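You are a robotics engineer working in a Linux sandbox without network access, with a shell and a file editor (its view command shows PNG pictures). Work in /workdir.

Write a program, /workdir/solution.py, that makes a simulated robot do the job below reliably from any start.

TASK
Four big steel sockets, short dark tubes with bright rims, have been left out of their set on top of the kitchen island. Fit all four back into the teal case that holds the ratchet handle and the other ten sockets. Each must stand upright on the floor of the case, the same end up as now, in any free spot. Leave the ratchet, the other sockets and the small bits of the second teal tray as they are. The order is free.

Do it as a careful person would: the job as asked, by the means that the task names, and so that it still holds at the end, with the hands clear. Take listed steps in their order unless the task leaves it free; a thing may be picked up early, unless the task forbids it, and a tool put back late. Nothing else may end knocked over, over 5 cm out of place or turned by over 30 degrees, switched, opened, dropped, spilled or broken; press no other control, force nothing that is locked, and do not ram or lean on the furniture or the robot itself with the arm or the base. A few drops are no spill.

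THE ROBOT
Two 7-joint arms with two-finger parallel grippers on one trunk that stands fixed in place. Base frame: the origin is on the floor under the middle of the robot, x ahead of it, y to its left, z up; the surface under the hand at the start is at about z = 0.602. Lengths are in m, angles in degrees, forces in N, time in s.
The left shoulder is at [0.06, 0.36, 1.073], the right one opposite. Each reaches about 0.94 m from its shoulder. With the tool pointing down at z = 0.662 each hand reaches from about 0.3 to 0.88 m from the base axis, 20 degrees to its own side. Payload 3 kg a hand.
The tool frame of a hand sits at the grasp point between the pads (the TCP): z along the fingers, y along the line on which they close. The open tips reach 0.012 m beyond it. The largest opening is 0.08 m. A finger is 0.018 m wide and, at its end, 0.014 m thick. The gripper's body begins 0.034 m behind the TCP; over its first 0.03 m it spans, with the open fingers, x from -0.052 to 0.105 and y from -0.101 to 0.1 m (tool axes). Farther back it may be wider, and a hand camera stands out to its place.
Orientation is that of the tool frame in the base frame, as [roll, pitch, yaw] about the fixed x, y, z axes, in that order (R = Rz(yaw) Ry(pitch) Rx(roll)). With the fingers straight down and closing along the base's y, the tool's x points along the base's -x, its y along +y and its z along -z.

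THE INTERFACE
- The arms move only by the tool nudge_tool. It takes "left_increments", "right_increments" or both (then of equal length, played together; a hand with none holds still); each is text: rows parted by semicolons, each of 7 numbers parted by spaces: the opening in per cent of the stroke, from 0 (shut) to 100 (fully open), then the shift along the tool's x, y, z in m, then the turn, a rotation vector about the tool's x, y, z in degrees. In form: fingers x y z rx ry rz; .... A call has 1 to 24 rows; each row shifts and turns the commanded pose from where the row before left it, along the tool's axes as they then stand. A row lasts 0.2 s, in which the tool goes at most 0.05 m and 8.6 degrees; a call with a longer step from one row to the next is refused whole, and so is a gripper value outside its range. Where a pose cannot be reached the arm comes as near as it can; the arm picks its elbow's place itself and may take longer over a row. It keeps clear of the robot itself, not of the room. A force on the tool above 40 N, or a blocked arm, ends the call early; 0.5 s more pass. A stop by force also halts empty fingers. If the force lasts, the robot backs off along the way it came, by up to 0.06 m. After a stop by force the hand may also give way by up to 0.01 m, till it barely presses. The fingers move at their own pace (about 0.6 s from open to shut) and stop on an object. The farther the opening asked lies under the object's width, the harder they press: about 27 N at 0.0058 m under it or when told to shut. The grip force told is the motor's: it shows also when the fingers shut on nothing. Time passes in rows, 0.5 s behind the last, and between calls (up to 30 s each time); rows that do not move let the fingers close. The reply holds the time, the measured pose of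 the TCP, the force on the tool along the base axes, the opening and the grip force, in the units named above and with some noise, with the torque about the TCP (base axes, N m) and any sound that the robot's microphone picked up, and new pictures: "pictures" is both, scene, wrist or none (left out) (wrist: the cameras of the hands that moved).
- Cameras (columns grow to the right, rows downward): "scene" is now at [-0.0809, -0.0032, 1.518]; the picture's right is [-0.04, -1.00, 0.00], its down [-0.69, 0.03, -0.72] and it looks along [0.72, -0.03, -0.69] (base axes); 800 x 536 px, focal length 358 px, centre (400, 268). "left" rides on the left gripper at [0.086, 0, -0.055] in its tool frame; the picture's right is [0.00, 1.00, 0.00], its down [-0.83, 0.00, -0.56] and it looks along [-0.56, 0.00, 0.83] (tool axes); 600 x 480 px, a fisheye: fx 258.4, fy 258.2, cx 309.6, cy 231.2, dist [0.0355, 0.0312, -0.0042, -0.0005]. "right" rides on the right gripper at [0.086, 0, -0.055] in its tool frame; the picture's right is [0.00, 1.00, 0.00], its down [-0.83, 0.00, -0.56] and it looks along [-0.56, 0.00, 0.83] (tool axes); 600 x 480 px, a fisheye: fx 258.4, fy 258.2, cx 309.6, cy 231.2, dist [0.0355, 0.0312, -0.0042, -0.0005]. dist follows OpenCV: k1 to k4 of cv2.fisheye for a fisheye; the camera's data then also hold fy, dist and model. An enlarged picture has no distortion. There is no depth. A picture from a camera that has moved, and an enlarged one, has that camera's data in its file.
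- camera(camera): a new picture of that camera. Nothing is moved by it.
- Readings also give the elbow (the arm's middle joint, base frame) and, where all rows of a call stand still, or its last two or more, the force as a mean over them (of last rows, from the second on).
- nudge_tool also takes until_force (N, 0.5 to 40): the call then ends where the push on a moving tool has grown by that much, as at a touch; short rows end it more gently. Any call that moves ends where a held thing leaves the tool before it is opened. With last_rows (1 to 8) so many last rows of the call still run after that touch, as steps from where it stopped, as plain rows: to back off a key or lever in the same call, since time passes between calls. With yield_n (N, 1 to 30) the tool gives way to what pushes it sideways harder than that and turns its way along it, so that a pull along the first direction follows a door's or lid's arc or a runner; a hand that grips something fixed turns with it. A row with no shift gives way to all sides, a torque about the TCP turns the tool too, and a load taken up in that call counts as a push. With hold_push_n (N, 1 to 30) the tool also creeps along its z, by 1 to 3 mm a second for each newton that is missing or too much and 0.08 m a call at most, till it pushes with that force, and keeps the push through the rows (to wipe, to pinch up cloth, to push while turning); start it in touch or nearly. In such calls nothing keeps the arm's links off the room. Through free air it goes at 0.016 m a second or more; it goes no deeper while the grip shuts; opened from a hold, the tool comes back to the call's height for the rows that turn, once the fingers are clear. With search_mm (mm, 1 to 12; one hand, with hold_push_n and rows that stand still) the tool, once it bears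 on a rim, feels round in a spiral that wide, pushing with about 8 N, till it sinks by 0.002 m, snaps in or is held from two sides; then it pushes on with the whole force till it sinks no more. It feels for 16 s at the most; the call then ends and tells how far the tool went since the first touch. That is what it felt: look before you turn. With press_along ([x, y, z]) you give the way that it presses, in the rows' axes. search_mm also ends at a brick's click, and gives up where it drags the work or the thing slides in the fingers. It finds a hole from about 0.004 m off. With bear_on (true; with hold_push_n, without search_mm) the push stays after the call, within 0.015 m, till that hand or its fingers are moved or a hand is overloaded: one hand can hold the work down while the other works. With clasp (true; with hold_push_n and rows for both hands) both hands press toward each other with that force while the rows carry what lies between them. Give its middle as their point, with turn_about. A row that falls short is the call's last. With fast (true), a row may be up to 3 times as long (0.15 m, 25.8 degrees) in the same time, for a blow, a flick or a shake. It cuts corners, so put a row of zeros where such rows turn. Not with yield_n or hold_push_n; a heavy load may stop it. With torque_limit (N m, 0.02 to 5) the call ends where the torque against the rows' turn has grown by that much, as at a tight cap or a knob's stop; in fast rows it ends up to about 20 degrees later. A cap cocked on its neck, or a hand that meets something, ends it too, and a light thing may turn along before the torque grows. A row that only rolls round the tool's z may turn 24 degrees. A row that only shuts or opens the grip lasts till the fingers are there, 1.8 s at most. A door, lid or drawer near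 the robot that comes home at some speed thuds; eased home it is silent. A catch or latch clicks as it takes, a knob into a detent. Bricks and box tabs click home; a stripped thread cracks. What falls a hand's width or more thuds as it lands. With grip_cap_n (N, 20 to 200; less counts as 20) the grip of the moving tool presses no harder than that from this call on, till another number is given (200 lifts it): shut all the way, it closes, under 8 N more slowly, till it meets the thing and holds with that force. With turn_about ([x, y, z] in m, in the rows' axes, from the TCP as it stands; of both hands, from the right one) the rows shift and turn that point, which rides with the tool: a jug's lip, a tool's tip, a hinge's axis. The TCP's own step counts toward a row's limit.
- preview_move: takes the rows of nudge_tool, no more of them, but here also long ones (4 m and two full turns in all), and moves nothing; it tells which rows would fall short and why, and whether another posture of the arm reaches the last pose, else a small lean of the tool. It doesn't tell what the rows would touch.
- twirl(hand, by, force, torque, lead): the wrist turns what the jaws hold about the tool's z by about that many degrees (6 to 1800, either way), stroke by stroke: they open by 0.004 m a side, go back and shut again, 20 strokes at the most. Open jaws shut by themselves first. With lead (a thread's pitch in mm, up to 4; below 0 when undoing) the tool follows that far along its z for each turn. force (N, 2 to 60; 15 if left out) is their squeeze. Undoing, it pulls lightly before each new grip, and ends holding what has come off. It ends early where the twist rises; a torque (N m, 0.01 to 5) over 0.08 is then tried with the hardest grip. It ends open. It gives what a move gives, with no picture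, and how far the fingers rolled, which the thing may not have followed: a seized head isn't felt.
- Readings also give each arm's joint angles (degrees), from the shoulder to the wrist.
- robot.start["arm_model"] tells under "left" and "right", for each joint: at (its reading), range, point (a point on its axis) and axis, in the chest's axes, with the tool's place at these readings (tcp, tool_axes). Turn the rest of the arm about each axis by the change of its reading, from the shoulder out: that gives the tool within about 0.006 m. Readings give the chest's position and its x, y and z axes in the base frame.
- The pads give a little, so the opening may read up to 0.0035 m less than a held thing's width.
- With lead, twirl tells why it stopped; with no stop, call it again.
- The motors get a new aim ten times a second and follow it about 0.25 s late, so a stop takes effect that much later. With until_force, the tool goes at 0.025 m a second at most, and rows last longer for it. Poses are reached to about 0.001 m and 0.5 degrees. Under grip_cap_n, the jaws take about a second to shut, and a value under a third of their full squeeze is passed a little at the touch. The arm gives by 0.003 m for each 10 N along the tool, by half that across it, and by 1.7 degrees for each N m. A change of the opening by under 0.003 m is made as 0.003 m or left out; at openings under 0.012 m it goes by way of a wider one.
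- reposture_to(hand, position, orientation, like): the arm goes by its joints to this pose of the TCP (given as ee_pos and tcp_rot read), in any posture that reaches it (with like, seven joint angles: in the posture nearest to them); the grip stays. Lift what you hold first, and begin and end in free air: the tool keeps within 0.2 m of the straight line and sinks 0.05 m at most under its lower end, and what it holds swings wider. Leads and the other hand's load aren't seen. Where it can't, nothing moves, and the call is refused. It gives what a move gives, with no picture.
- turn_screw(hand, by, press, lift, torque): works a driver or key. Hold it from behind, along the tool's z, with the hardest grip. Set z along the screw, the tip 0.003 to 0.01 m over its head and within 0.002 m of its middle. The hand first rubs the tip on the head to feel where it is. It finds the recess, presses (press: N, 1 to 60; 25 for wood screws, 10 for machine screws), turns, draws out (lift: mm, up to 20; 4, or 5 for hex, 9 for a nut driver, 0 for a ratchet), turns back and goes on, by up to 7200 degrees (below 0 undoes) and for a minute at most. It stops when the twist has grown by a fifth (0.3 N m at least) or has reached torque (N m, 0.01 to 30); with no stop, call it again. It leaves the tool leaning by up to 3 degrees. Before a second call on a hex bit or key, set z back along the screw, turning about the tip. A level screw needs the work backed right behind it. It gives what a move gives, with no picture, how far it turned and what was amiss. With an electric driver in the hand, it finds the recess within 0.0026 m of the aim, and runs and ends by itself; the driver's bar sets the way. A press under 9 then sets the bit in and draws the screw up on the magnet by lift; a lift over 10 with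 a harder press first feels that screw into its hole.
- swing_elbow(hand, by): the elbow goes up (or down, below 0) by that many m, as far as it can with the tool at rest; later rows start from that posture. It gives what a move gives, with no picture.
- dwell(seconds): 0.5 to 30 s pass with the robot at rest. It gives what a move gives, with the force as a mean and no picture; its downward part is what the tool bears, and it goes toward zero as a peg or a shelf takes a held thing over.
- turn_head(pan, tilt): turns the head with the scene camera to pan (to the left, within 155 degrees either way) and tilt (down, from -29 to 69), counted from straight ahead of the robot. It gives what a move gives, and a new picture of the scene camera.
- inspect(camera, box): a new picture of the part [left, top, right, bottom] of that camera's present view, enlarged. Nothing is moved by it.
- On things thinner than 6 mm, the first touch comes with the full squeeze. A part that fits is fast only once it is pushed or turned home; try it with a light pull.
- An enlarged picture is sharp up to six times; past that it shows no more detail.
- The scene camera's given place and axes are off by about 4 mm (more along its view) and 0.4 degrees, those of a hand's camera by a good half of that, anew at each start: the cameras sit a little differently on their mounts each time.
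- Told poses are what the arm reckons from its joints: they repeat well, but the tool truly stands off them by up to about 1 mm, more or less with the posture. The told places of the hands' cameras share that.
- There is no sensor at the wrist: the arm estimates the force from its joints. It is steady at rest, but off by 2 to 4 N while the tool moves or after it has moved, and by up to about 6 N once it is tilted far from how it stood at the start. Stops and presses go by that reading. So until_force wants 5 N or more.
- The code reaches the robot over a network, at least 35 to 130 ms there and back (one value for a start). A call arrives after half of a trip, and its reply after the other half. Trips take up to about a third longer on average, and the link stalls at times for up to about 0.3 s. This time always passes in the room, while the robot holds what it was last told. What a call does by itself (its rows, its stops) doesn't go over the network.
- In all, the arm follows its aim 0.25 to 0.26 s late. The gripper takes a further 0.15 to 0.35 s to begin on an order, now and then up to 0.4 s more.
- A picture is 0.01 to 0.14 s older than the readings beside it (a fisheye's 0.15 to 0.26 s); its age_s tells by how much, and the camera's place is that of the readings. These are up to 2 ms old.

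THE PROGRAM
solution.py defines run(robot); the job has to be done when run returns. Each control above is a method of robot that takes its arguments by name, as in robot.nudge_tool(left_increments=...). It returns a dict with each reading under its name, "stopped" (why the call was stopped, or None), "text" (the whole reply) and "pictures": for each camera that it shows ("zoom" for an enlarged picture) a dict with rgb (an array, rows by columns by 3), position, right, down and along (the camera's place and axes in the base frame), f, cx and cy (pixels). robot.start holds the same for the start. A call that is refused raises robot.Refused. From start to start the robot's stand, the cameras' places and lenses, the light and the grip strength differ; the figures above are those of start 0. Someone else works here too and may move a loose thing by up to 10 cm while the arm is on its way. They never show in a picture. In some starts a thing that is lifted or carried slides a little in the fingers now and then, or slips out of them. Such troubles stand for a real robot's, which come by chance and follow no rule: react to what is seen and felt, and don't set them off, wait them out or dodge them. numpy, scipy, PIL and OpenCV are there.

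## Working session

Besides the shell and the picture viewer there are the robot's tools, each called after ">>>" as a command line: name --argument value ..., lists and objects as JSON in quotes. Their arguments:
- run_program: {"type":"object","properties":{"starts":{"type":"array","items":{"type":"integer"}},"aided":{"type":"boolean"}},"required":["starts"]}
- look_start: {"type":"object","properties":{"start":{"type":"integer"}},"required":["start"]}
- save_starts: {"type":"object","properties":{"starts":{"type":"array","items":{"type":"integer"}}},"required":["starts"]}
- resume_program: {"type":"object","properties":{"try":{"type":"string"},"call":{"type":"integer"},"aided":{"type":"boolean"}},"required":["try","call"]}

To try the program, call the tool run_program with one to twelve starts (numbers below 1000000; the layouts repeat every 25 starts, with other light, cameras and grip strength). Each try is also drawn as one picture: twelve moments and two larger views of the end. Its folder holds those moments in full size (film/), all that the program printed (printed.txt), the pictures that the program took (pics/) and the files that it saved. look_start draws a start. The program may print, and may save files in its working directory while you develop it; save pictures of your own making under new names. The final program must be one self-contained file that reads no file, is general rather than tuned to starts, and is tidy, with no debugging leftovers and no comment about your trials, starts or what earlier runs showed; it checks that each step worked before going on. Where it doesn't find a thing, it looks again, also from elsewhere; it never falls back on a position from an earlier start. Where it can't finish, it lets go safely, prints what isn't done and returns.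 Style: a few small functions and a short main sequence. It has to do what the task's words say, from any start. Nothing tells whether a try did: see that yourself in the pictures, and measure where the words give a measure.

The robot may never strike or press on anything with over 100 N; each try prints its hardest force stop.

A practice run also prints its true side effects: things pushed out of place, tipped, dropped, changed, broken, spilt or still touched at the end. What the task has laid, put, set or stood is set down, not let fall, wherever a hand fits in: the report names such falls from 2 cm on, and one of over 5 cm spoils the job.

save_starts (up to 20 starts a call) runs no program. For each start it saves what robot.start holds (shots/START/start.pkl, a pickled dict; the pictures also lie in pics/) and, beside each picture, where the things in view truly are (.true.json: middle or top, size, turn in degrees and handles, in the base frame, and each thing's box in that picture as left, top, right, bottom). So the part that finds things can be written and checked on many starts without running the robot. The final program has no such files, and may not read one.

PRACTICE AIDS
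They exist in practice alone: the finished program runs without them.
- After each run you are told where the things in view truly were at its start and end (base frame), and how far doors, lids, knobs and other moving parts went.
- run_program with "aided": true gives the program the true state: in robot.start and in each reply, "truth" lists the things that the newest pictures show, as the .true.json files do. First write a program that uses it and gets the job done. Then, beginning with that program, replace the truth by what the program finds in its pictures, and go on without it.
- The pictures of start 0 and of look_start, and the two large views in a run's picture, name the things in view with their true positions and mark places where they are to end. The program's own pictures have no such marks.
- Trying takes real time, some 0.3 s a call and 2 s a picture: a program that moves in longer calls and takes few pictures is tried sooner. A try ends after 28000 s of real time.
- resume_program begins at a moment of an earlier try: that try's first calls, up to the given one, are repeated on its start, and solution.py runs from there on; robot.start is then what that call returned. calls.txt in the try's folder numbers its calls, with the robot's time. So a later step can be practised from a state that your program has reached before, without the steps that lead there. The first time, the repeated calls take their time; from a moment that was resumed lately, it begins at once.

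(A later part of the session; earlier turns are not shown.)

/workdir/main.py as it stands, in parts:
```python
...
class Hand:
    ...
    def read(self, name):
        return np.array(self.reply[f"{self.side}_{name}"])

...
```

```bash
cd /workdir && cat main.py
```

```text
"""Puts the four big sockets back into the socket set case.

Each round surveys both trays with the left hand's camera and then makes one move. A socket is
carried in a deep grip and set down with the fingers along the free lane of the case. To leave
room for the next one, it is then taken by its top, across the lane, and closed up to the row.
"""
from collections import namedtuple

import cv2
import numpy as np
from scipy import ndimage, optimize
from scipy.spatial import KDTree
from scipy.spatial.transform import Rotation

SOCKETS_IN, SOCKETS_OUT, SOCKET_HEIGHT, BIG_RADIUS = 10, 4, 0.026, 0.0105
TRAY_HALF, WALL_THICK, RIM_OVER_WALL = np.array([0.13, 0.075]), 0.005, 0.009
STROKE, FINGER_WIDTH, FINGER_THICK, TIP_LENGTH = 0.08, 0.018, 0.014, 0.012
GRIP_DEPTH, LEAST_DEPTH, FINGER_PLAY = 0.016, 0.005, 0.0035
HOVER, CLEARANCE, ROW_GAP = 0.047, 0.01, 0.003
CALIBRATION_VIEWS = [(0, 20, 0.3), (0, -10, 0.16), (-90, 15, 0.2), (-180, 20, 0.18)]  # yaw, pitch, distance
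UP = np.array([0.0, 0.0, 1.0])

Rim = namedtuple("Rim", "at radius")
Tray = namedtuple("Tray", "at turn")  # at: middle, at the height of the walls' tops
Scene = namedtuple("Scene", "case tray rims obstacles")
Layout = namedtuple("Layout", "kept start end offset")


class Setback(Exception):
    """A step did not work out."""


# Geometry

def unit(degrees):
    angle = np.radians(degrees)
    return np.stack([np.cos(angle), np.sin(angle), 0 * angle], -1)


def axes_at(turn):
    return unit(turn + np.array([0, 90]))


def attitude(yaw, pitch, roll=0):
    """Fingers down; a positive pitch raises the camera's side."""
    return Rotation.from_euler("ZYX", [yaw, pitch + 180, -roll], degrees=True)


def closing_along(turn):
    """The yaw, near the middle of the wrist's range, at which the fingers close along that direction."""
    return (turn + 110) % 180 - 200


def grid(middle, half, step):
    x, y = np.meshgrid(*(np.arange(-h, h + step / 2, step) for h in half), indexing="ij")
    return middle + np.dstack([x, y, 0 * x])


def local(tray, points):
    return (points - tray.at) @ axes_at(tray.turn).T


def outside(tray, points):
    return (abs(local(tray, points)) - TRAY_HALF).max(-1)


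def wall_points(tray, inset):
    corners = np.array([[1, 1], [-1, 1], [-1, -1], [1, -1], [1, 1]]) * (TRAY_HALF - inset) @ axes_at(tray.turn)
    return tray.at + np.linspace(corners[:-1], corners[1:], 130).reshape(-1, 3)


def rim_points(rim):
    return rim.at + rim.radius * unit(np.arange(0, 360, 10))


# Pictures

def camera_axes(picture):
    return np.array([picture["right"], picture["down"], picture["along"]])


def remounted(picture, mount):
    """The picture with its camera shifted and turned by a correction given in the camera's axes."""
    axes = camera_axes(picture)
    right, down, along = Rotation.from_rotvec(mount[3:]).as_matrix() @ axes
    return {**picture, "position": picture["position"] + mount[:3] @ axes, "right": right, "down": down, "along": along}


def colours(picture, points):
    """What the picture shows at a 2D array of points; NaN beyond its edge and where the fingers may be."""
    x, y, z = np.moveaxis((points - picture["position"]) @ camera_axes(picture).T, -1, 0)
    scale, seen = 1 / np.maximum(z, 1e-3), z > 0
    if "dist" in picture:
        off_axis = np.hypot(x, y) + 1e-9
        angle = np.arctan2(off_axis, z)
        scale = angle * np.polyval([*picture["dist"][::-1], 1], angle ** 2) / off_axis
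        seen = (angle < 1.08) & (y < 0.23 * z)
    column = picture["f"] * x * scale + picture["cx"] - 0.5
    row = picture.get("fy", picture["f"]) * y * scale + picture["cy"] - 0.5
    rgb = cv2.remap(np.float32(picture["rgb"]), np.float32(column), np.float32(row), cv2.INTER_LINEAR,
                    borderValue=(np.nan,) * 3)
    rgb[~seen] = np.nan
    return rgb


def mean_seen(layers):
    return np.nansum(layers, 0) / np.isfinite(layers).sum(0).clip(1)


def tealness(rgb):
    return np.log(rgb + 8) @ np.float32([-1, 0.5, 0.5])


def inflow(image, faint):
    """Summed over a shape, this tells how well the image falls off all round the shape's outline."""
    slopes = np.nan_to_num(np.gradient(cv2.GaussianBlur(image, (0, 0), 1)))
    slopes /= np.sqrt((slopes ** 2).sum(0) + faint ** 2)
    return -np.gradient(slopes[0], axis=0) - np.gradient(slopes[1], axis=1)


def peaks(score, least, apart):
    found = np.argwhere((score == ndimage.maximum_filter(score, apart)) & (score > least))
    return sorted(map(tuple, found), key=lambda cell: -score[cell])


# Finding upright sockets

def fit_rim(picture, at, radius):
    """Fits a level circle to a bright rim's outer edge; None if it is no rim of an open tube."""
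    spokes, offsets = unit(np.arange(0, 360, 7.5)), np.linspace(-0.002, 0.002, 21)
    model = np.c_[spokes[:, :2], np.ones(len(spokes))]
    for _ in range(3):
        red = colours(picture, at + (radius + offsets)[:, None, None] * spokes)[..., 0]
        fall = np.nan_to_num(-ndimage.gaussian_filter1d(red, 2, axis=0, order=1, mode="nearest")).clip(0)
        edge = np.average(np.broadcast_to(offsets[:, None], fall.shape), 0, fall ** 4 + 1e-9)
        clear = weight = fall.max(0) > 0.15 * np.median(fall.max(0))
        for _ in range(6):
            fit = np.linalg.lstsq(model * weight[:, None], edge * weight, rcond=None)[0]
            weight = clear / np.hypot(1, (model @ fit - edge) / 0.0004)
        at, radius = at + [*fit[:2], 0], radius + fit[2]
    red = np.nan_to_num(colours(picture, at + radius * np.array([0.88, 0.6, 0.45])[:, None, None] * spokes)[..., 0])
    hollow = np.percentile(red[1:], 15) < 0.85 * np.median(red[0])
    return Rim(at, radius) if hollow and np.mean(weight > 0.5) > 0.7 else None


def rims_in(picture, middle, half, step=0.0007):
    """The rims in one picture, as they would lie in the level plane through middle."""
    points = grid(middle, [half, half], step)
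    flow = inflow(np.log(colours(picture, points)[..., 0] + 8), 0.06)
    radii, distance = np.arange(0.0055, 0.017, 0.0005), np.hypot(*np.mgrid[-25:26, -25:26])
    scores = np.array([cv2.filter2D(flow, -1, (r / step + 0.5 - distance).clip(0, 1)) * step / (2 * np.pi * r) for r in radii])
    fits = [fit_rim(picture, points[c], radii[scores[:, c[0], c[1]].argmax()]) for c in peaks(scores.max(0), 0.7, 25)]
    return [rim for rim in fits if rim]


def match(pictures, middle):
    """Groups of sightings (picture, rim) that show one and the same rim."""
    sightings = [(picture, rim) for picture in pictures for rim in rims_in(picture, middle, 0.3)]
    if not sightings:
        return []
    eyes = np.array([picture["position"] for picture, _ in sightings])
    shrink = 1 - np.arange(-0.05, 0.05, 0.002)[:, None] / (eyes[:, 2] - middle[2])
    places = eyes + shrink[..., None] * ([rim.at for _, rim in sightings] - eyes)
    radii = shrink * [rim.radius for _, rim in sightings]
    misfit = ((places[:, None] - places[:, :, None]) ** 2).sum(-1) + (3 * (radii[:, None] - radii[:, :, None])) ** 2
    agree = (1 - misfit / 0.012 ** 2).clip(0) * (eyes[:, None] != eyes).any(-1)
    groups = []
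    while agree.max() > 0:
        level, seed = np.unravel_index(agree.sum(-1).argmax(), agree.shape[:2])
        members = [seed, *np.flatnonzero(agree[level, seed])]
        groups.append([sightings[m] for m in members])
        agree[:, members] = agree[:, :, members] = 0
    return groups


def triangulate(group, mount):
    """The rim that a group of sightings shows, and by how much their rays miss it."""
    eyes, rays, spans = [], [], []
    for picture, rim in group:
        moved, ray = remounted(picture, mount), rim.at - picture["position"]
        eyes.append(moved["position"])
        rays.append(camera_axes(picture) @ ray @ camera_axes(moved) / np.linalg.norm(ray))
        spans.append(rim.radius / -ray[2])
    eyes, rays = np.array(eyes), np.array(rays)
    across = np.eye(3) - rays[:, :, None] * rays[:, None]
    at = np.linalg.solve(across.sum(0), np.einsum("nij,nj->i", across, eyes))
    return Rim(at, np.median(spans * (eyes[:, 2] - at[2]))), np.einsum("nij,nj->ni", across, at - eyes).ravel()


def calibrate(groups):
    """The correction of the camera's mount that makes the rays of each group meet."""
    def misfit(mount):
        misses = [triangulate(group, mount)[1] / 0.0005 for group in groups if len(group) > 2]
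        return np.concatenate([*misses, mount / np.repeat([0.004, 0.006], 3)])
    return optimize.least_squares(misfit, np.zeros(6), loss="soft_l1", x_scale=0.001).x


# Finding the trays

def outline_trays(pictures, middle, half, step):
    """The two best teal outlines of a tray's size in the level plane through middle, and their scores."""
    points, around, turns = grid(middle, half, step), grid(0, [0.156, 0.156], step), np.arange(0, 180, 3)
    flow = np.mean([inflow(tealness(colours(picture, points)), 0.1) for picture in pictures], 0)
    shapes = [(0.5 - outside(Tray(0, turn), around) / step).clip(0, 1) for turn in turns]
    scores = np.array([cv2.filter2D(flow, -1, shape, borderType=cv2.BORDER_CONSTANT) for shape in shapes])
    best = scores.max(0) * step / (4 * TRAY_HALF.sum())
    cells = peaks(best, -1, int(0.2 / step))[:2]
    return [Tray(points[c], turns[scores[:, c[0], c[1]].argmax()]) for c in cells], np.array([best[c] for c in cells])


def fit_tray(pictures, tray, step=0.001):
    """Fits a roughly known tray to the light line that the tops of its walls make."""
    points = grid(tray.at, [0.17, 0.17], step)
    ridge = -ndimage.gaussian_laplace(mean_seen([colours(p, points) @ [-0.6, 0.5, 0.5] for p in pictures]), 1.5)

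    def moved(by):
        return Tray(tray.at + [by[0] * step, by[1] * step, 0], tray.turn + by[2] / 2)

    def cost(by):
        cells = (wall_points(moved(by), WALL_THICK / 2) - points[0, 0]).T[:2] / step
        return -ndimage.map_coordinates(ridge, cells, order=1).mean()
    return moved(optimize.brute(cost, [(-8, 8)] * 3, Ns=9))


def bits_in(pictures, tray):
    """Points on top of the bits in a tray; the brightly coloured ones stand as high as its walls."""
    points = grid(tray.at - 0.009 * UP, [0.15, 0.15], 0.0015)
    nearest = sorted(pictures, key=lambda picture: np.linalg.norm(picture["position"] - tray.at))[:2]
    teal = mean_seen([tealness(colours(picture, points)) for picture in nearest])
    lack = (ndimage.median_filter(teal, 17) - teal) * (outside(tray, points) < -2 * WALL_THICK)
    bits = lack > 0.13
    points[ndimage.binary_propagation(lack > 0.45, mask=bits)] += 0.009 * UP
    return points[bits]


def locate_trays(robot):
    """Roughly where the two trays are, from the head camera; their size tells their height."""
    for pan, tilt in (0, 50), (15, 60), (-15, 60), (0, 35):
        picture, found = robot.turn_head(pan=pan, tilt=tilt)["pictures"]["scene"], []
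        for height in np.arange(0.6, 1.11, 0.02):
            trays, scores = outline_trays([picture], np.array([0.55, 0, height]), [0.45, 0.7], 0.006)
            found.append((scores.sum() / (picture["position"][2] - height), trays))
        score, trays = max(found, key=lambda entry: entry[0])
        if score > 1.4:
            return trays
    raise Setback("the two teal trays are not in sight")


def survey(hand, trays, distance, thorough):
    """Looks at both trays from several sides; a thorough survey also calibrates the camera."""
    middle = np.mean([tray.at for tray in trays], 0) + RIM_OVER_WALL * UP
    pictures = [hand.view(middle, *view) for view in CALIBRATION_VIEWS * thorough]
    for tray, pitches in zip(sorted(trays, key=lambda tray: tray.at[1]), [(-10, 25), (25, -10)]):
        pictures += [hand.view(tray.at, closing_along(tray.turn), pitch, distance) for pitch in pitches]
    groups = match(pictures, middle)
    if len(groups) < SOCKETS_OUT:
        return None
    correction = calibrate(groups) if thorough else np.zeros(6)
    hand.mount = hand.mount + correction
    pictures = [remounted(picture, correction) for picture in pictures]
    rims = [triangulate(group, correction)[0] for group in groups]
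    level = np.median([rim.at[2] for rim in rims])
    for rim in rims:
        if abs(rim.at[2] - level) < 0.0025:
            rim.at[2] = level
    middle[2] = level - RIM_OVER_WALL
    trays = [fit_tray(pictures, tray) for tray in outline_trays(pictures, middle, [0.3, 0.35], 0.003)[0]]
    tray, case = sorted(trays, key=lambda tray: sum(outside(tray, rim.at) < 0 for rim in rims))
    case = case._replace(turn=case.turn + 180 * (local(case, tray.at)[0] < 0))
    walls = [wall_points(tray, inset) for tray in trays for inset in (0, WALL_THICK)]
    return Scene(case, tray, rims, np.vstack([*walls, bits_in(pictures, tray)]))


def look(hand, trays):
    """A survey, made again from elsewhere as long as sockets are missing in it."""
    scenes = []
    for distance in 0.15, 0.19, 0.13:
        scenes.append(survey(hand, trays, distance, distance != 0.15 or not hand.mount.any()))
        if scenes[-1] and len(scenes[-1].rims) >= SOCKETS_IN + SOCKETS_OUT:
            break
    if not any(scenes):
        raise Setback("the socket set is not in sight")
    return max(filter(None, scenes), key=lambda scene: len(scene.rims))


# Moving

class Hand:
    """An arm whose pose is the tool's place, yaw and pitch."""

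    def __init__(self, robot, side):
        self.robot, self.side, self.reply = robot, side, robot.start
        self.opening, self.mount, self.felt = STROKE, np.zeros(6), []

    def read(self, name):
        return np.array(self.reply[f"{self.side}_{name}"])

    def turn(self):
        return Rotation.from_euler("xyz", self.read("tcp_rot"), degrees=True)

    def angles(self):
        yaw, pitch, roll = (self.turn() * attitude(0, 0).inv()).as_euler("ZYX", degrees=True)
        return np.array([(yaw - 90) % 360 - 270, pitch, roll])

    def play(self, steps, **options):
        rows = [" ".join(f"{value:.5f}" for value in [100 * self.opening / STROKE, *step]) for step in steps]
        for first in range(0, len(rows), 24):
            self.reply = self.robot.nudge_tool(**{f"{self.side}_increments": ";".join(rows[first:first + 24])}, **options)
            if self.reply["stopped"]:
                break

    def follow(self, path, yaw, pitch, **options):
        """One row for each waypoint, turning evenly on the way; tells whether the tool got there without a stop."""
        turns = [attitude(*angles) for angles in np.linspace(self.angles(), [yaw, pitch, 0], len(path) + 1)]
        shifts = np.diff([self.read("ee_pos"), *path], axis=0)
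        self.play([[*a.inv().apply(shift), *(a.inv() * b).as_rotvec(degrees=True)]
                   for a, b, shift in zip(turns, turns[1:], shifts)], **options)
        return not self.reply["stopped"] and np.linalg.norm(path[-1] - self.read("ee_pos")) < 0.003

    def move(self, at, yaw, pitch=0, via=(), pace=0.04, **options):
        """Goes straight, or by way of the points given, at most pace metres a row."""
        corners = np.array([self.read("ee_pos"), *via, at])
        reached = np.r_[0, np.linalg.norm(np.diff(corners, axis=0), axis=1).cumsum()]
        rows = int(max(reached[-1] / pace, np.linalg.norm(self.angles() - [yaw, pitch, 0]) / 6)) + 1
        stations = np.linspace(0, reached[-1], rows + 1)[1:]
        return self.follow(np.transpose([np.interp(stations, reached, c) for c in corners.T]), yaw, pitch, **options)

    def feel(self, at, yaw, pitch=0):
        """Goes slowly and stops at a touch."""
        return self.move(at, yaw, pitch, pace=0.0025, until_force=6)

    def grip(self, opening):
        self.opening = opening
        self.play([np.zeros(6)])

    def picture(self):
        self.play([np.zeros(6)], pictures="wrist")
        return remounted(self.reply["pictures"][self.side], self.mount)

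    def view(self, focus, yaw, pitch, distance):
        """A picture with the focus at that distance beyond the fingers, where they do not hide it."""
        self.move(focus - attitude(yaw, pitch).apply([0.07 - 0.29 * distance, 0, distance]), yaw, pitch)
        return self.picture()


def obstacles_for(scene, *spared):
    return np.vstack([scene.obstacles, *(rim_points(rim) for rim in scene.rims if not any(rim is s for s in spared))])


def plan_grip(obstacles, socket, yaws):
    """The yaw that leaves the fingers most room round a socket, and how low their tips may go."""
    def lowest(yaw, margin):
        reach = np.array([FINGER_WIDTH / 2, socket.radius + FINGER_PLAY + FINGER_THICK]) + margin
        under = (abs((obstacles - socket.at) @ axes_at(yaw).T) < reach).all(1)
        return max(socket.at[2] - GRIP_DEPTH, obstacles[under, 2].max(initial=0) + 0.0015)
    yaw = min(yaws, key=lambda yaw: sum(lowest(yaw, margin) for margin in (0.001, 0.002, 0.004, 0.007)))
    return yaw, lowest(yaw, 0.001)


def take(hand, obstacles, socket, yaws):
    """Grips an upright socket, after a last look at it; returns the yaw of the grip."""
    yaw, tips = plan_grip(np.vstack([obstacles, *hand.felt]), socket, yaws)
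    if tips > socket.at[2] - LEAST_DEPTH:
        hand.felt.clear()
        raise Setback("the fingers have no room round the socket")
    hand.opening = 2 * (socket.radius + FINGER_PLAY)
    if not hand.move(socket.at + HOVER * UP, yaw):
        raise Setback("the hand did not get over the socket")
    seen = [rim.at for rim in rims_in(hand.picture(), socket.at, 0.03) if np.linalg.norm(rim.at - socket.at) < 0.004]
    if not seen:
        raise Setback("the socket is no longer where it was")
    at = (seen[0] + socket.at) / 2
    hand.move(at + (TIP_LENGTH + 0.006) * UP, yaw)
    if not hand.feel([*at[:2], tips + TIP_LENGTH], yaw):
        touch = hand.read("ee_pos")
        if touch[2] - TIP_LENGTH > tips + 0.002:
            hand.felt.append(touch - TIP_LENGTH * UP + np.outer([-1, 1], unit(yaw + 90)) * (hand.opening + FINGER_THICK) / 2)
            raise Setback("a finger met something beside the socket")
        hand.move(touch + 0.001 * UP, yaw)
    hand.grip(0)
    if abs(hand.read("width") - 2 * socket.radius) > 0.004:
        raise Setback("the grip missed the socket")
    return yaw


def route(obstacles, socket, spot):
    """Waypoints from a socket to a spot that pass over as few things as they can."""
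    line = np.linspace(socket.at, spot, int(np.linalg.norm(spot - socket.at) / 0.01) + 2)
    offsets, aside = np.arange(-16, 17), np.cross(UP, spot - socket.at)
    places = line[:, None] + offsets[:, None] * aside * 0.003 / np.linalg.norm(aside)
    gaps = KDTree(obstacles[:, :2]).query(places[..., :2])[0] - socket.radius
    risks, jumps = np.interp(gaps, [-0.004, 0.003], [4, 1]), abs(offsets - offsets[:, None])
    lengths = np.where(jumps < 5, np.hypot(1, 0.3 * jumps), np.inf)
    costs, ways = np.where(offsets, np.inf, 0), [[socket.at]] * len(offsets)
    for row, behind, ahead in zip(places[1:], risks, risks[1:]):
        totals = costs + lengths * (behind + ahead[:, None])
        costs, ways = totals.min(1), [[*ways[before], place] for before, place in zip(totals.argmin(1), row)]
    return np.array(ways[len(offsets) // 2])


def carry(hand, path, height, yaw):
    """Lifts the tool to a height, follows the path and lowers it till the socket touches; tells whether that was at the path's end."""
    held, above = hand.read("width"), [[*at[:2], height] for at in path]
    for via, turn in ([], hand.angles()[0]), (above[:-1], yaw):
        hand.move(above[len(via)], turn, via=via, pace=0.02)
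        if hand.read("width") < held / 2:
            raise Setback("the socket slipped out of the fingers")
    hand.feel(path[-1] - 0.004 * UP, yaw)
    return hand.read("ee_pos")[2] < path[-1][2] + GRIP_DEPTH - 0.001


def relocate(hand, scene, socket, spot, yaws, yaw):
    """Stands a socket with its rim at spot; where something is in the way there, it is put back."""
    obstacles = obstacles_for(scene, socket)
    first_yaw = take(hand, obstacles, socket, yaws)
    path, grip = route(obstacles, socket, spot), hand.read("ee_pos") - socket.at
    under = KDTree(path[:, :2]).query(obstacles[:, :2])[0] < socket.radius + 0.001
    height = max(obstacles[under, 2].max(initial=0) + CLEARANCE + SOCKET_HEIGHT, path[:, 2].max() + 0.003) + grip[2]
    if not carry(hand, path + grip, height, yaw):
        carry(hand, path[::-1] + grip, height, first_yaw)
    hand.grip(2 * socket.radius + 0.004)


def withdraw(hand, scene):
    """Opens the fingers a little if they are shut and lifts them straight out."""
    if not hand.opening:
        hand.grip(hand.read("width") + 0.005)
    hand.move([*hand.read("ee_pos")[:2], scene.case.at[2] + 0.07], hand.angles()[0], pace=0.02)


# Deciding

def read_layout(scene):
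    """The set's sockets and the longest free stretch in line with one of their rows, in the case's axes."""
    kept = np.array([local(scene.case, rim.at) for rim in scene.rims if outside(scene.case, rim.at) < 0])
    if len(kept) < SOCKETS_IN:
        raise Setback("the case with the ten sockets is not in sight")
    points = obstacles_for(scene)
    along, across = local(scene.case, points[outside(scene.case, points) < 0]).T
    stretches = []
    for offset in kept[:, 1]:
        stops = np.sort(along[abs(across - offset) < 0.014])
        stretches += [(start, end, offset) for start, end in zip(stops, stops[1:])]
    return Layout(kept, *max(stretches, key=lambda stretch: stretch[1] - stretch[0]))


def big_sockets(scene, layout):
    """The rims of the upright sockets that were not in the case to begin with."""
    return [rim for rim in scene.rims
            if rim.radius > BIG_RADIUS and np.linalg.norm(layout.kept - local(scene.case, rim.at), axis=1).min() > 0.006]


def next_move(scene, layout):
    """Arguments for relocate, or None once all upright big sockets stand in the lane."""
    case, sockets, start = scene.case, big_sockets(scene, layout), layout.start
    origin = case.at + RIM_OVER_WALL * UP + layout.offset * unit(case.turn + 90)
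    lengthwise, crosswise = closing_along(case.turn), closing_along(case.turn + 90)
    row = [s for s in sockets if outside(case, s.at) < 0 and abs(local(case, s.at)[1] - layout.offset) < 0.022]
    out = [s for s in sockets if not any(s is r for r in row)]
    for socket in sorted(row, key=lambda s: local(case, s.at)[0]):
        along, across = local(case, socket.at)
        askew = abs(across - layout.offset) > 0.0045 or abs(socket.at[2] - origin[2]) > 0.002
        if askew or (out and along - socket.radius > start + 2 * ROW_GAP):
            return socket, origin + (start + ROW_GAP + socket.radius) * unit(case.turn), [crosswise], crosswise
        start = along + socket.radius
    if out:
        spot = origin + (start + layout.end) / 2 * unit(case.turn)
        yaws = sorted(range(-200, -20, 5), key=lambda yaw: abs(yaw - lengthwise))
        return min(out, key=lambda s: np.linalg.norm(s.at - spot)), spot, yaws, lengthwise


def run(robot):
    hand, other = Hand(robot, "left"), Hand(robot, "right")
    other.move([0.35, -0.55, 1.22], 0)
    hand.move([0.45, 0.42, 1.22], 0)
    scene = look(hand, locate_trays(robot))
    layout = read_layout(scene)
    for _ in range(14):
        sockets = big_sockets(scene, layout)
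        move = next_move(scene, layout)
        print(round(hand.reply["time_s"]), len(scene.rims), *sorted(np.round(np.r_[s.radius * 10, local(scene.case, s.at), s.at[2] - scene.case.at[2] - 0.009] * 1e3).astype(int).tolist() for s in sockets), file=open("plan.txt", "a"))
        if not move:
            break
        try:
            relocate(hand, scene, *move)
        except Setback as setback:
            print(setback, hand.reply["time_s"], hand.read("ee_pos"), "tray", round(outside(scene.tray, hand.read("ee_pos")) * 1e3), "case", round(outside(scene.case, hand.read("ee_pos")) * 1e3))
        withdraw(hand, scene)
        scene = look(hand, scene[:2])
```

```bash
cd /workdir && cat devtail.py dev.sh && ls runs | tail -30 && ls runs/012_start200
```

```text
_run = run


def run(robot):
    log = open("log.txt", "w")

    class Spy:
        Refused, start, count = robot.Refused, robot.start, 0

        def __getattr__(self, name):
            def call(**kw):
                r = getattr(robot, name)(**kw)
                Spy.count += 1
                if "left_ee_pos" in r:
                    rows = kw.get("left_increments", "").count(";") + 1
                    t = r.get("truth") or []
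                    t = t["things"] if isinstance(t, dict) else t
                    near = [(x["name"][:9], np.round((np.array(x["centre"]) - r["left_ee_pos"]) * 1e3).astype(int).tolist(), x.get("tilt")) for x in t
                            if "centre" in x and "case" not in x["name"] and "tray" not in x["name"] and np.linalg.norm(np.array(x["centre"]) - r["left_ee_pos"]) < 0.06]
                    print(Spy.count, r["time_s"], name[:5], rows, "uf" * ("until_force" in kw), "PIC" * bool(r.get("pictures")), r["left_ee_pos"], [round(x) for x in r["left_tcp_rot"]], r["left_width"],
                          [round(x) for x in r["left_contact_force"]], (r["stopped"] or "")[:90], *near, file=log, flush=True)
                return r
            return call
    _run(Spy())
#!/bin/sh
cd /workdir && cat main.py devtail.py > solution.py && python -c "import solution"
007_start100
007_start111
008_start109
008_start111
008_start112
008_start117
009_start111
009_start112
009_start117
010_start0
011_start1
011_start11
011_start2
011_start3
011_start4
011_start5
011_start6
011_start7
012_start200
012_start201
012_start202
012_start203
012_start204
012_start205
012_start206
012_start207
012_start208
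012_start209
012_start210
012_start211
calls.txt
film
film.png
log.txt
pics
plan.txt
printed.txt
solution.py
```

```bash
cd /workdir && for s in 200 203 206 208 211; do echo "=== $s"; cat runs/012_start$s/printed.txt; cat runs/012_start$s/plan.txt | cut -c1-200; done; head -50 runs/012_start200/log.txt
```

```text
=== 200
the socket slipped out of the fingers 188.1 [0.347  0.0074 0.9717] tray 64 case -18
36 14 [115, 241, -51, 0] [120, 247, -124, 0] [124, 190, -50, 0] [130, 203, 8, 0]
75 14 [115, 241, -51, 0] [119, 247, -123, 0] [124, 190, -50, 0] [130, 51, 50, 0]
108 14 [115, 241, -50, 0] [118, 247, -123, 0] [124, 190, -50, 0] [130, -8, 49, 0]
141 14 [115, 241, -51, 0] [119, 247, -123, 0] [125, 66, 49, 0] [130, -8, 49, 0]
172 14 [115, 242, -50, 0] [119, 247, -123, 0] [125, 20, 48, 0] [130, -8, 49, 0]
274 13 [119, 247, -123, 0] [126, 21, 48, 0] [131, -8, 49, 0]
381 13 [120, 78, 49, 0] [125, 21, 48, 0] [130, -8, 49, 0]
=== 203
the socket slipped out of the fingers 119.2 [0.3538 0.0357 0.9715] tray 35 case 8
the socket slipped out of the fingers 324.2 [0.4702 0.1709 0.9713] tray -40 case 116
34 14 [118, 241, -51, 0] [123, 247, -124, 0] [127, 190, -50, 0] [132, 203, 8, 0]
72 14 [118, 241, -50, 0] [120, 246, -123, 0] [127, 190, -50, 0] [132, 51, 50, 0]
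104 14 [118, 241, -50, 0] [120, 246, -123, 0] [127, 190, -50, 0] [132, -6, 48, 0]
133 14 [118, 241, -51, 0] [120, 246, -123, 0] [127, 155, 4, -5] [132, -6, 49, 0]
176 14 [118, 241, -51, 0] [120, 247, -123, 0] [127, 155, 5, -5] [132, -6, 49, 0]
209 14 [118, 241, -50, 0] [120, 246, -123, 0] [127, 66, 48, 0] [132, -6, 49, 0]
242 14 [118, 241, -51, 0] [121, 246, -123, 0] [128, 23, 49, 0] [133, -6, 49, 0]
280 14 [118, 78, 52, 0] [121, 246, -123, 0] [128, 23, 48, 0] [132, -6, 48, 0]
311 14 [117, 49, 49, 0] [120, 246, -123, 0] [127, 22, 48, 0] [132, -7, 49, 0]
407 13 [117, 50, 49, 0] [127, 22, 48, 0] [132, -7, 48, 0]
=== 206
the socket slipped out of the fingers 217.5 [0.3664 0.0574 0.9695] tray 12 case 28
37 14 [114, 242, -51, 0] [119, 247, -124, 0] [124, 191, -50, 0] [128, 203, 8, 0]
75 14 [114, 242, -51, 0] [119, 247, -124, 0] [123, 191, -51, 0] [129, 52, 49, 0]
107 14 [114, 242, -50, 0] [118, 247, -123, 0] [123, 191, -50, 0] [130, -8, 50, 0]
139 14 [114, 242, -51, 0] [119, 247, -123, 0] [124, 66, 49, 0] [130, -8, 50, 0]
172 14 [114, 242, -50, 0] [119, 247, -123, 0] [124, 26, 49, 0] [129, -8, 50, 0]
203 14 [114, 242, -51, 0] [119, 247, -123, 0] [125, 20, 48, 0] [130, -8, 50, 0]
304 13 [119, 247, -123, 0] [125, 20, 48, 0] [130, -8, 50, 0]
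410 13 [119, 78, 49, 0] [125, 20, 48, 0] [129, -8, 49, 0]
=== 208
the socket slipped out of the fingers 187.7 [ 0.2857 -0.0278  0.9707] tray 101 case -26
38 14 [115, 242, -51, 0] [120, 247, -124, 0] [125, 190, -50, 0] [130, 203, 8, 0]
76 14 [115, 242, -51, 0] [120, 247, -124, 0] [125, 191, -50, 0] [130, 51, 50, 0]
107 14 [115, 241, -51, 0] [119, 247, -124, 0] [124, 190, -50, 0] [130, -7, 49, 0]
140 14 [115, 242, -51, 0] [120, 247, -123, 0] [125, 64, 47, 0] [130, -7, 49, 0]
172 14 [115, 242, -51, 0] [120, 247, -124, 0] [126, 22, 50, 0] [131, -7, 49, 0]
271 13 [120, 247, -124, 0] [126, 20, 49, 0] [130, -7, 49, 0]
377 13 [121, 79, 49, 0] [126, 12, 50, 0] [131, -12, 49, 0]
=== 211
the socket slipped out of the fingers 56.2 [ 0.4452 -0.0292  0.969 ] tray 51 case -4
37 14 [114, 241, -51, 0] [119, 246, -124, 0] [124, 190, -50, 0] [129, 203, 8, 0]
141 13 [114, 242, -51, 0] [118, 247, -123, 0] [124, 191, -50, 0]
250 13 [114, 241, -50, 0] [119, 247, -123, 0] [124, 50, 50, 0]
354 13 [114, 241, -51, 0] [118, 246, -124, 0] [124, -8, 49, 0]
464 13 [115, 65, 49, 0] [118, 247, -123, 0] [125, -8, 49, 0]
566 13 [115, 19, 50, 0] [119, 247, -123, 0] [125, -8, 49, 0]
673 13 [115, 19, 50, 0] [119, 77, 50, 0] [124, -8, 49, 0]
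1 3.2 nudge 1   [0.55, 0.3592, 1.1915] [180, 0, 180] 0.08 [1, -1, -1] 
2 4.4 nudge 3   [0.4502, 0.4201, 1.2199] [-180, 0, 180] 0.08 [0, 1, 0] 
3 5.6 turn_ 1  PIC [0.4502, 0.4198, 1.2204] [180, 0, 180] 0.08 [0, 1, 0] 
4 11.9 nudge 10   [0.4744, 0.0226, 1.2558] [180, -20, -180] 0.08 [0, 0, -1] 
5 12.7 nudge 1  PIC [0.4749, 0.0227, 1.2561] [180, -20, -180] 0.08 [0, 1, -1] 
6 14.7 nudge 6   [0.3834, 0.0233, 1.1302] [-180, 10, 180] 0.08 [2, -1, 1] 
7 15.4 nudge 1  PIC [0.3837, 0.0232, 1.1303] [-180, 10, 180] 0.08 [2, -1, 1] 
8 19.2 nudge 16   [0.3882, -0.0404, 1.1595] [180, -15, 90] 0.08 [1, -2, 0] 
9 20.0 nudge 1  PIC [0.3882, -0.0404, 1.1595] [180, -15, 90] 0.08 [1, -2, 0] 
10 23.7 nudge 16   [0.3093, 0.0233, 1.1322] [-180, -20, 0] 0.08 [3, -2, -1] 
11 24.5 nudge 1  PIC [0.3095, 0.0234, 1.1324] [-180, -20, 0] 0.08 [4, -2, -1] 
12 26.4 nudge 6   [0.3703, -0.0887, 1.1123] [-180, 10, 12] 0.08 [0, 0, -1] 
13 27.2 nudge 1  PIC [0.3699, -0.0881, 1.1124] [-180, 10, 12] 0.08 [-1, 0, 0] 
14 28.9 nudge 6   [0.2854, -0.1069, 1.0847] [180, -25, 12] 0.08 [2, -1, -1] 
15 29.7 nudge 1  PIC [0.2852, -0.107, 1.0848] [180, -25, 12] 0.08 [2, -1, 0] 
16 32.7 nudge 12   [0.3958, 0.0475, 1.0857] [180, -25, 84] 0.08 [2, 0, 0] 
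17 33.5 nudge 1  PIC [0.3959, 0.0472, 1.0854] [180, -25, 84] 0.08 [2, 0, 0] 
18 35.2 nudge 6   [0.4069, 0.1334, 1.1127] [180, 10, 84] 0.08 [1, 0, -2] 
19 36.0 nudge 1  PIC [0.4065, 0.1343, 1.1129] [-180, 10, 84] 0.08 [1, 0, -1] 
20 48.6 nudge 4   [0.3492, 0.0996, 0.9943] [-180, 0, 85] 0.0326 [1, 0, -1] 
21 49.4 nudge 1  PIC [0.3494, 0.0997, 0.9948] [-180, 0, 85] 0.0326 [0, 1, -1] 
22 50.4 nudge 1   [0.3494, 0.1005, 0.9662] [-180, 0, 85] 0.0326 [0, 1, 0] 
23 52.8 nudge 9 uf  [0.3492, 0.1008, 0.9432] [-180, 0, 85] 0.0326 [1, 2, -2] 
24 53.9 nudge 1   [0.3493, 0.1008, 0.9432] [-180, 0, 85] 0.025 [1, 2, -2] 
25 54.9 nudge 2   [0.3492, 0.1007, 0.9704] [180, 0, 85] 0.025 [-1, 1, 0] 
26 58.1 nudge 13   [0.3403, -0.0567, 0.9702] [-180, 0, 12] 0.025 [0, 1, 0] 
27 61.4 nudge 13 uf  [0.3404, -0.0571, 0.9431] [180, 0, 12] 0.025 [1, 0, -1] stopped in row 13 (left hand): the force on the tool changed by as much as was asked; the 
28 62.6 nudge 1   [0.3402, -0.0566, 0.9431] [-180, 0, 12] 0.0298 [1, 0, -1] 
29 64.0 nudge 4   [0.34, -0.0566, 1.0086] [-180, 0, 12] 0.0298 [0, -1, -1] 
30 65.1 nudge 3   [0.3999, -0.0966, 1.0912] [-180, 10, 12] 0.0298 [-2, 2, -1] 
31 66.0 nudge 1  PIC [0.3998, -0.0966, 1.0914] [180, 10, 12] 0.0298 [-1, 1, -1] 
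32 67.8 nudge 6   [0.3136, -0.1148, 1.0641] [180, -25, 12] 0.0298 [2, -1, -1] 
33 68.5 nudge 1  PIC [0.3137, -0.1147, 1.0642] [180, -25, 12] 0.0298 [2, -1, 0] 
34 71.7 nudge 13   [0.435, 0.0515, 1.0649] [180, -25, 84] 0.0298 [1, 0, 1] 
35 72.5 nudge 1  PIC [0.4353, 0.0513, 1.0647] [180, -25, 84] 0.0298 [2, 0, 1] 
36 74.3 nudge 6   [0.4439, 0.1366, 1.091] [-180, 10, 84] 0.0298 [0, -1, -2] 
37 75.0 nudge 1  PIC [0.444, 0.1367, 1.0909] [180, 10, 84] 0.0298 [-1, -1, -1] 
38 83.2 nudge 6   [0.3387, -0.0571, 0.9954] [-180, 0, 102] 0.0326 [0, 0, 0] 
39 83.9 nudge 1  PIC [0.3394, -0.0566, 0.9952] [-180, 0, 102] 0.0326 [0, 0, 0] 
40 84.8 nudge 1   [0.3395, -0.0568, 0.966] [180, 0, 102] 0.0326 [2, 1, 0] 
41 86.5 nudge 6 uf  [0.3404, -0.0569, 0.9525] [-180, 0, 102] 0.0326 [0, 0, -1] 
42 87.8 nudge 1   [0.3404, -0.0569, 0.9524] [180, 0, 102] 0.0246 [1, 0, 0] 
43 88.5 nudge 1   [0.3403, -0.0568, 0.9552] [-180, 0, 102] 0.0246 [0, 0, -1] 
44 89.7 nudge 3   [0.3535, -0.1141, 0.9545] [-180, 0, 102] 0.0246 [0, 2, 0] 
45 91.3 nudge 3 uf  [0.3534, -0.1138, 0.9523] [-180, 0, 102] 0.0246 [2, -1, 0] stopped in row 3 (left hand): the force on the tool changed by as much as was asked; the c
46 92.8 nudge 1   [0.3534, -0.1138, 0.9523] [-180, 0, 102] 0.0307 [2, 0, 0] 
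47 94.0 nudge 3   [0.3537, -0.1136, 1.0089] [-180, 0, 102] 0.0307 [0, 1, -2] 
48 97.9 nudge 16   [0.3989, -0.0961, 1.0912] [180, 10, 12] 0.0307 [2, 1, -2] 
49 98.7 nudge 1  PIC [0.3989, -0.096, 1.0913] [180, 10, 12] 0.0307 [2, 1, -1] 
50 100.5 nudge 6   [0.3135, -0.1151, 1.0637] [180, -25, 12] 0.0307 [2, -1, -2] 
```

```bash
cd /workdir && for s in 200 203 206 208 211; do echo "=== $s"; python - <<EOF
import re
L=open('runs/012_start$s/log.txt').read().splitlines()
for i,l in enumerate(L):
    if 'stopped' in l and 'as much as was asked' not in l or 'left the' in l or 'slip' in l:
        print('\n'.join(x[:260] for x in L[i-4:i+3])); print('--')
EOF
done; for s in 201 202 204 205 207 209 210; do echo "=== $s"; cat runs/012_start$s/printed.txt; done
```

```text
=== 200
94 181.1 nudge 1   [0.3993, 0.1502, 0.9657] [180, 0, 80] 0.0291 [0, 0, -1] 
95 183.5 nudge 9 uf  [0.399, 0.1501, 0.9445] [-180, 0, 80] 0.0291 [1, -1, -1] 
96 184.6 nudge 1   [0.399, 0.1501, 0.9445] [-180, 0, 80] 0.0218 [1, -1, -1] 
97 185.6 nudge 2   [0.3994, 0.1502, 0.9714] [180, 0, 80] 0.0218 [0, 1, -3] 
98 188.1 nudge 12   [0.347, 0.0074, 0.9717] [-180, 0, 24] 0.0 [1, 1, -1] stopped in row 10 (left hand): the held thing left the tool; the commanded pose is now the
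99 189.3 nudge 1   [0.3471, 0.0075, 0.9716] [-180, 0, 24] 0.0038 [1, 0, -1] 
100 190.2 nudge 2   [0.347, 0.0072, 1.0091] [-180, 0, 24] 0.0038 [1, 0, -2] 
--
=== 203
58 113.0 nudge 1   [0.4099, 0.1008, 0.9663] [-180, 0, 80] 0.0334 [2, -1, 2] 
59 115.4 nudge 9 uf  [0.4109, 0.1005, 0.9446] [180, 0, 80] 0.0334 [1, 0, 3] 
60 116.5 nudge 1   [0.411, 0.1005, 0.9444] [180, 0, 80] 0.0238 [1, 0, 3] 
61 117.5 nudge 2   [0.4107, 0.1007, 0.9719] [-180, 0, 80] 0.0238 [2, -1, -1] 
62 119.2 nudge 12   [0.3538, 0.0357, 0.9715] [180, 0, 43] 0.0 [0, 0, 0] stopped in row 7 (left hand): the held thing left the tool; the commanded pose is now the 
63 120.4 nudge 1   [0.3538, 0.0361, 0.9719] [180, 0, 43] 0.004 [0, -1, 0] 
64 121.3 nudge 2   [0.3537, 0.0361, 1.0092] [180, 0, 43] 0.004 [1, -2, 1] 
--
133 252.1 nudge 9 uf  [0.3999, 0.1506, 0.9444] [180, 0, 85] 0.0295 [1, 0, 4] 
134 253.3 nudge 1   [0.3999, 0.1507, 0.9443] [180, 0, 85] 0.0219 [1, 0, 4] 
135 254.2 nudge 2   [0.4, 0.1508, 0.9716] [180, 0, 85] 0.0219 [0, 1, 0] 
136 257.4 nudge 13   [0.3346, -0.0271, 0.9717] [180, 0, 12] 0.0226 [2, -1, 1] 
137 258.1 nudge 13 uf  [0.3349, -0.0265, 0.9699] [180, 0, 12] 0.0 [2, -1, 2] stopped in row 1 (left hand): the held thing left the tool; the commanded pose is now the 
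138 258.8 nudge 1   [0.3362, -0.0279, 0.9712] [-180, 0, 12] 0.0 [1, -1, 0] 
139 262.0 nudge 13   [0.3997, 0.1509, 0.971] [-180, 0, 85] 0.0 [1, -1, 2] 
--
170 318.5 nudge 1  PIC [0.4695, 0.1699, 0.9953] [-180, 0, 115] 0.0308 [0, -1, 1] 
171 319.3 nudge 1   [0.47, 0.1716, 0.9675] [180, 0, 115] 0.0308 [-2, 0, 2] 
172 321.9 nudge 10 uf  [0.47, 0.1713, 0.9441] [-180, 0, 115] 0.0308 [1, 0, 3] 
173 323.0 nudge 1   [0.4701, 0.1713, 0.9442] [-180, 0, 115] 0.023 [1, 0, 3] 
174 324.2 nudge 2   [0.4702, 0.1709, 0.9713] [180, 0, 115] 0.0 [-1, 1, 1] stopped in row 2 (left hand): the held thing left the tool; the commanded pose is now the 
175 325.4 nudge 1   [0.4703, 0.1711, 0.9711] [180, 0, 115] 0.004 [-1, 1, 1] 
176 326.3 nudge 2   [0.4697, 0.1718, 1.0096] [180, 0, 115] 0.004 [1, 1, -1] 
--
=== 206
112 210.9 nudge 1   [0.3996, 0.1501, 0.9663] [-180, 0, 80] 0.0293 [0, 0, 1] 
113 213.5 nudge 10 uf  [0.3993, 0.1499, 0.9433] [-180, 0, 80] 0.0293 [-1, -1, -1] 
114 214.7 nudge 1   [0.3993, 0.1498, 0.9428] [180, 0, 80] 0.0224 [1, -1, 0] 
115 215.7 nudge 2   [0.3995, 0.1497, 0.9701] [-180, 0, 80] 0.0224 [0, -2, -2] 
116 217.5 nudge 12   [0.3664, 0.0574, 0.9695] [180, 0, 44] 0.0 [2, -1, 0] stopped in row 7 (left hand): the held thing left the tool; the commanded pose is now the 
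117 219.0 nudge 1   [0.3664, 0.0574, 0.9696] [180, 0, 44] 0.0041 [2, -3, 0] 
118 219.9 nudge 2   [0.3657, 0.0579, 1.0088] [180, 0, 44] 0.0041 [0, 0, 0] 
--
=== 208
94 179.9 nudge 1   [0.349, 0.1499, 0.9663] [-180, 0, 85] 0.029 [0, -1, 2] 
95 182.4 nudge 10 uf  [0.3503, 0.1506, 0.9425] [-180, 0, 85] 0.029 [0, 0, 1] 
96 183.6 nudge 1   [0.3503, 0.1506, 0.9426] [-180, 0, 85] 0.022 [0, 1, 0] 
97 184.6 nudge 2   [0.35, 0.1509, 0.9699] [180, 0, 85] 0.022 [0, 0, 0] 
98 187.7 nudge 13   [0.2857, -0.0278, 0.9707] [-180, 0, 12] 0.0 [0, 0, 1] stopped in row 13 (left hand): the held thing left the tool; the commanded pose is now the
99 188.9 nudge 1   [0.2857, -0.0278, 0.9706] [-180, 0, 12] 0.0038 [1, 0, 0] 
100 189.8 nudge 2   [0.286, -0.0274, 1.0091] [180, 0, 12] 0.0038 [-1, 0, 0] 
--
=== 211
22 50.0 nudge 1   [0.4491, 0.0496, 0.9657] [180, 0, 80] 0.0328 [-1, 1, 0] 
23 52.4 nudge 9 uf  [0.4493, 0.0505, 0.9429] [180, 0, 80] 0.0328 [-2, 2, 3] 
24 53.5 nudge 1   [0.4494, 0.0506, 0.9427] [180, 0, 80] 0.0244 [-2, 1, 3] 
25 54.5 nudge 2   [0.4499, 0.0505, 0.9698] [-180, 0, 80] 0.0244 [-1, 1, 0] 
26 56.2 nudge 12   [0.4452, -0.0292, 0.969] [-180, 0, 45] 0.0 [-1, 3, 0] stopped in row 7 (left hand): the held thing left the tool; the commanded pose is now the 
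27 57.4 nudge 1   [0.4452, -0.0288, 0.9689] [-180, 0, 45] 0.0039 [-2, 2, 0] 
28 58.4 nudge 2   [0.445, -0.0293, 1.0088] [-180, 0, 45] 0.0039 [0, 1, 0] 
--
=== 201
=== 202
=== 204
=== 205
=== 207
the socket slipped out of the fingers 122.3 [0.3364 0.1001 0.9711] tray 17 case 17
the socket slipped out of the fingers 150.9 [0.2958 0.0741 0.9718] tray 47 case 0
=== 209
the socket is no longer where it was 111.7 [0.4109 0.0994 0.9931] tray -34 case 61
=== 210
```

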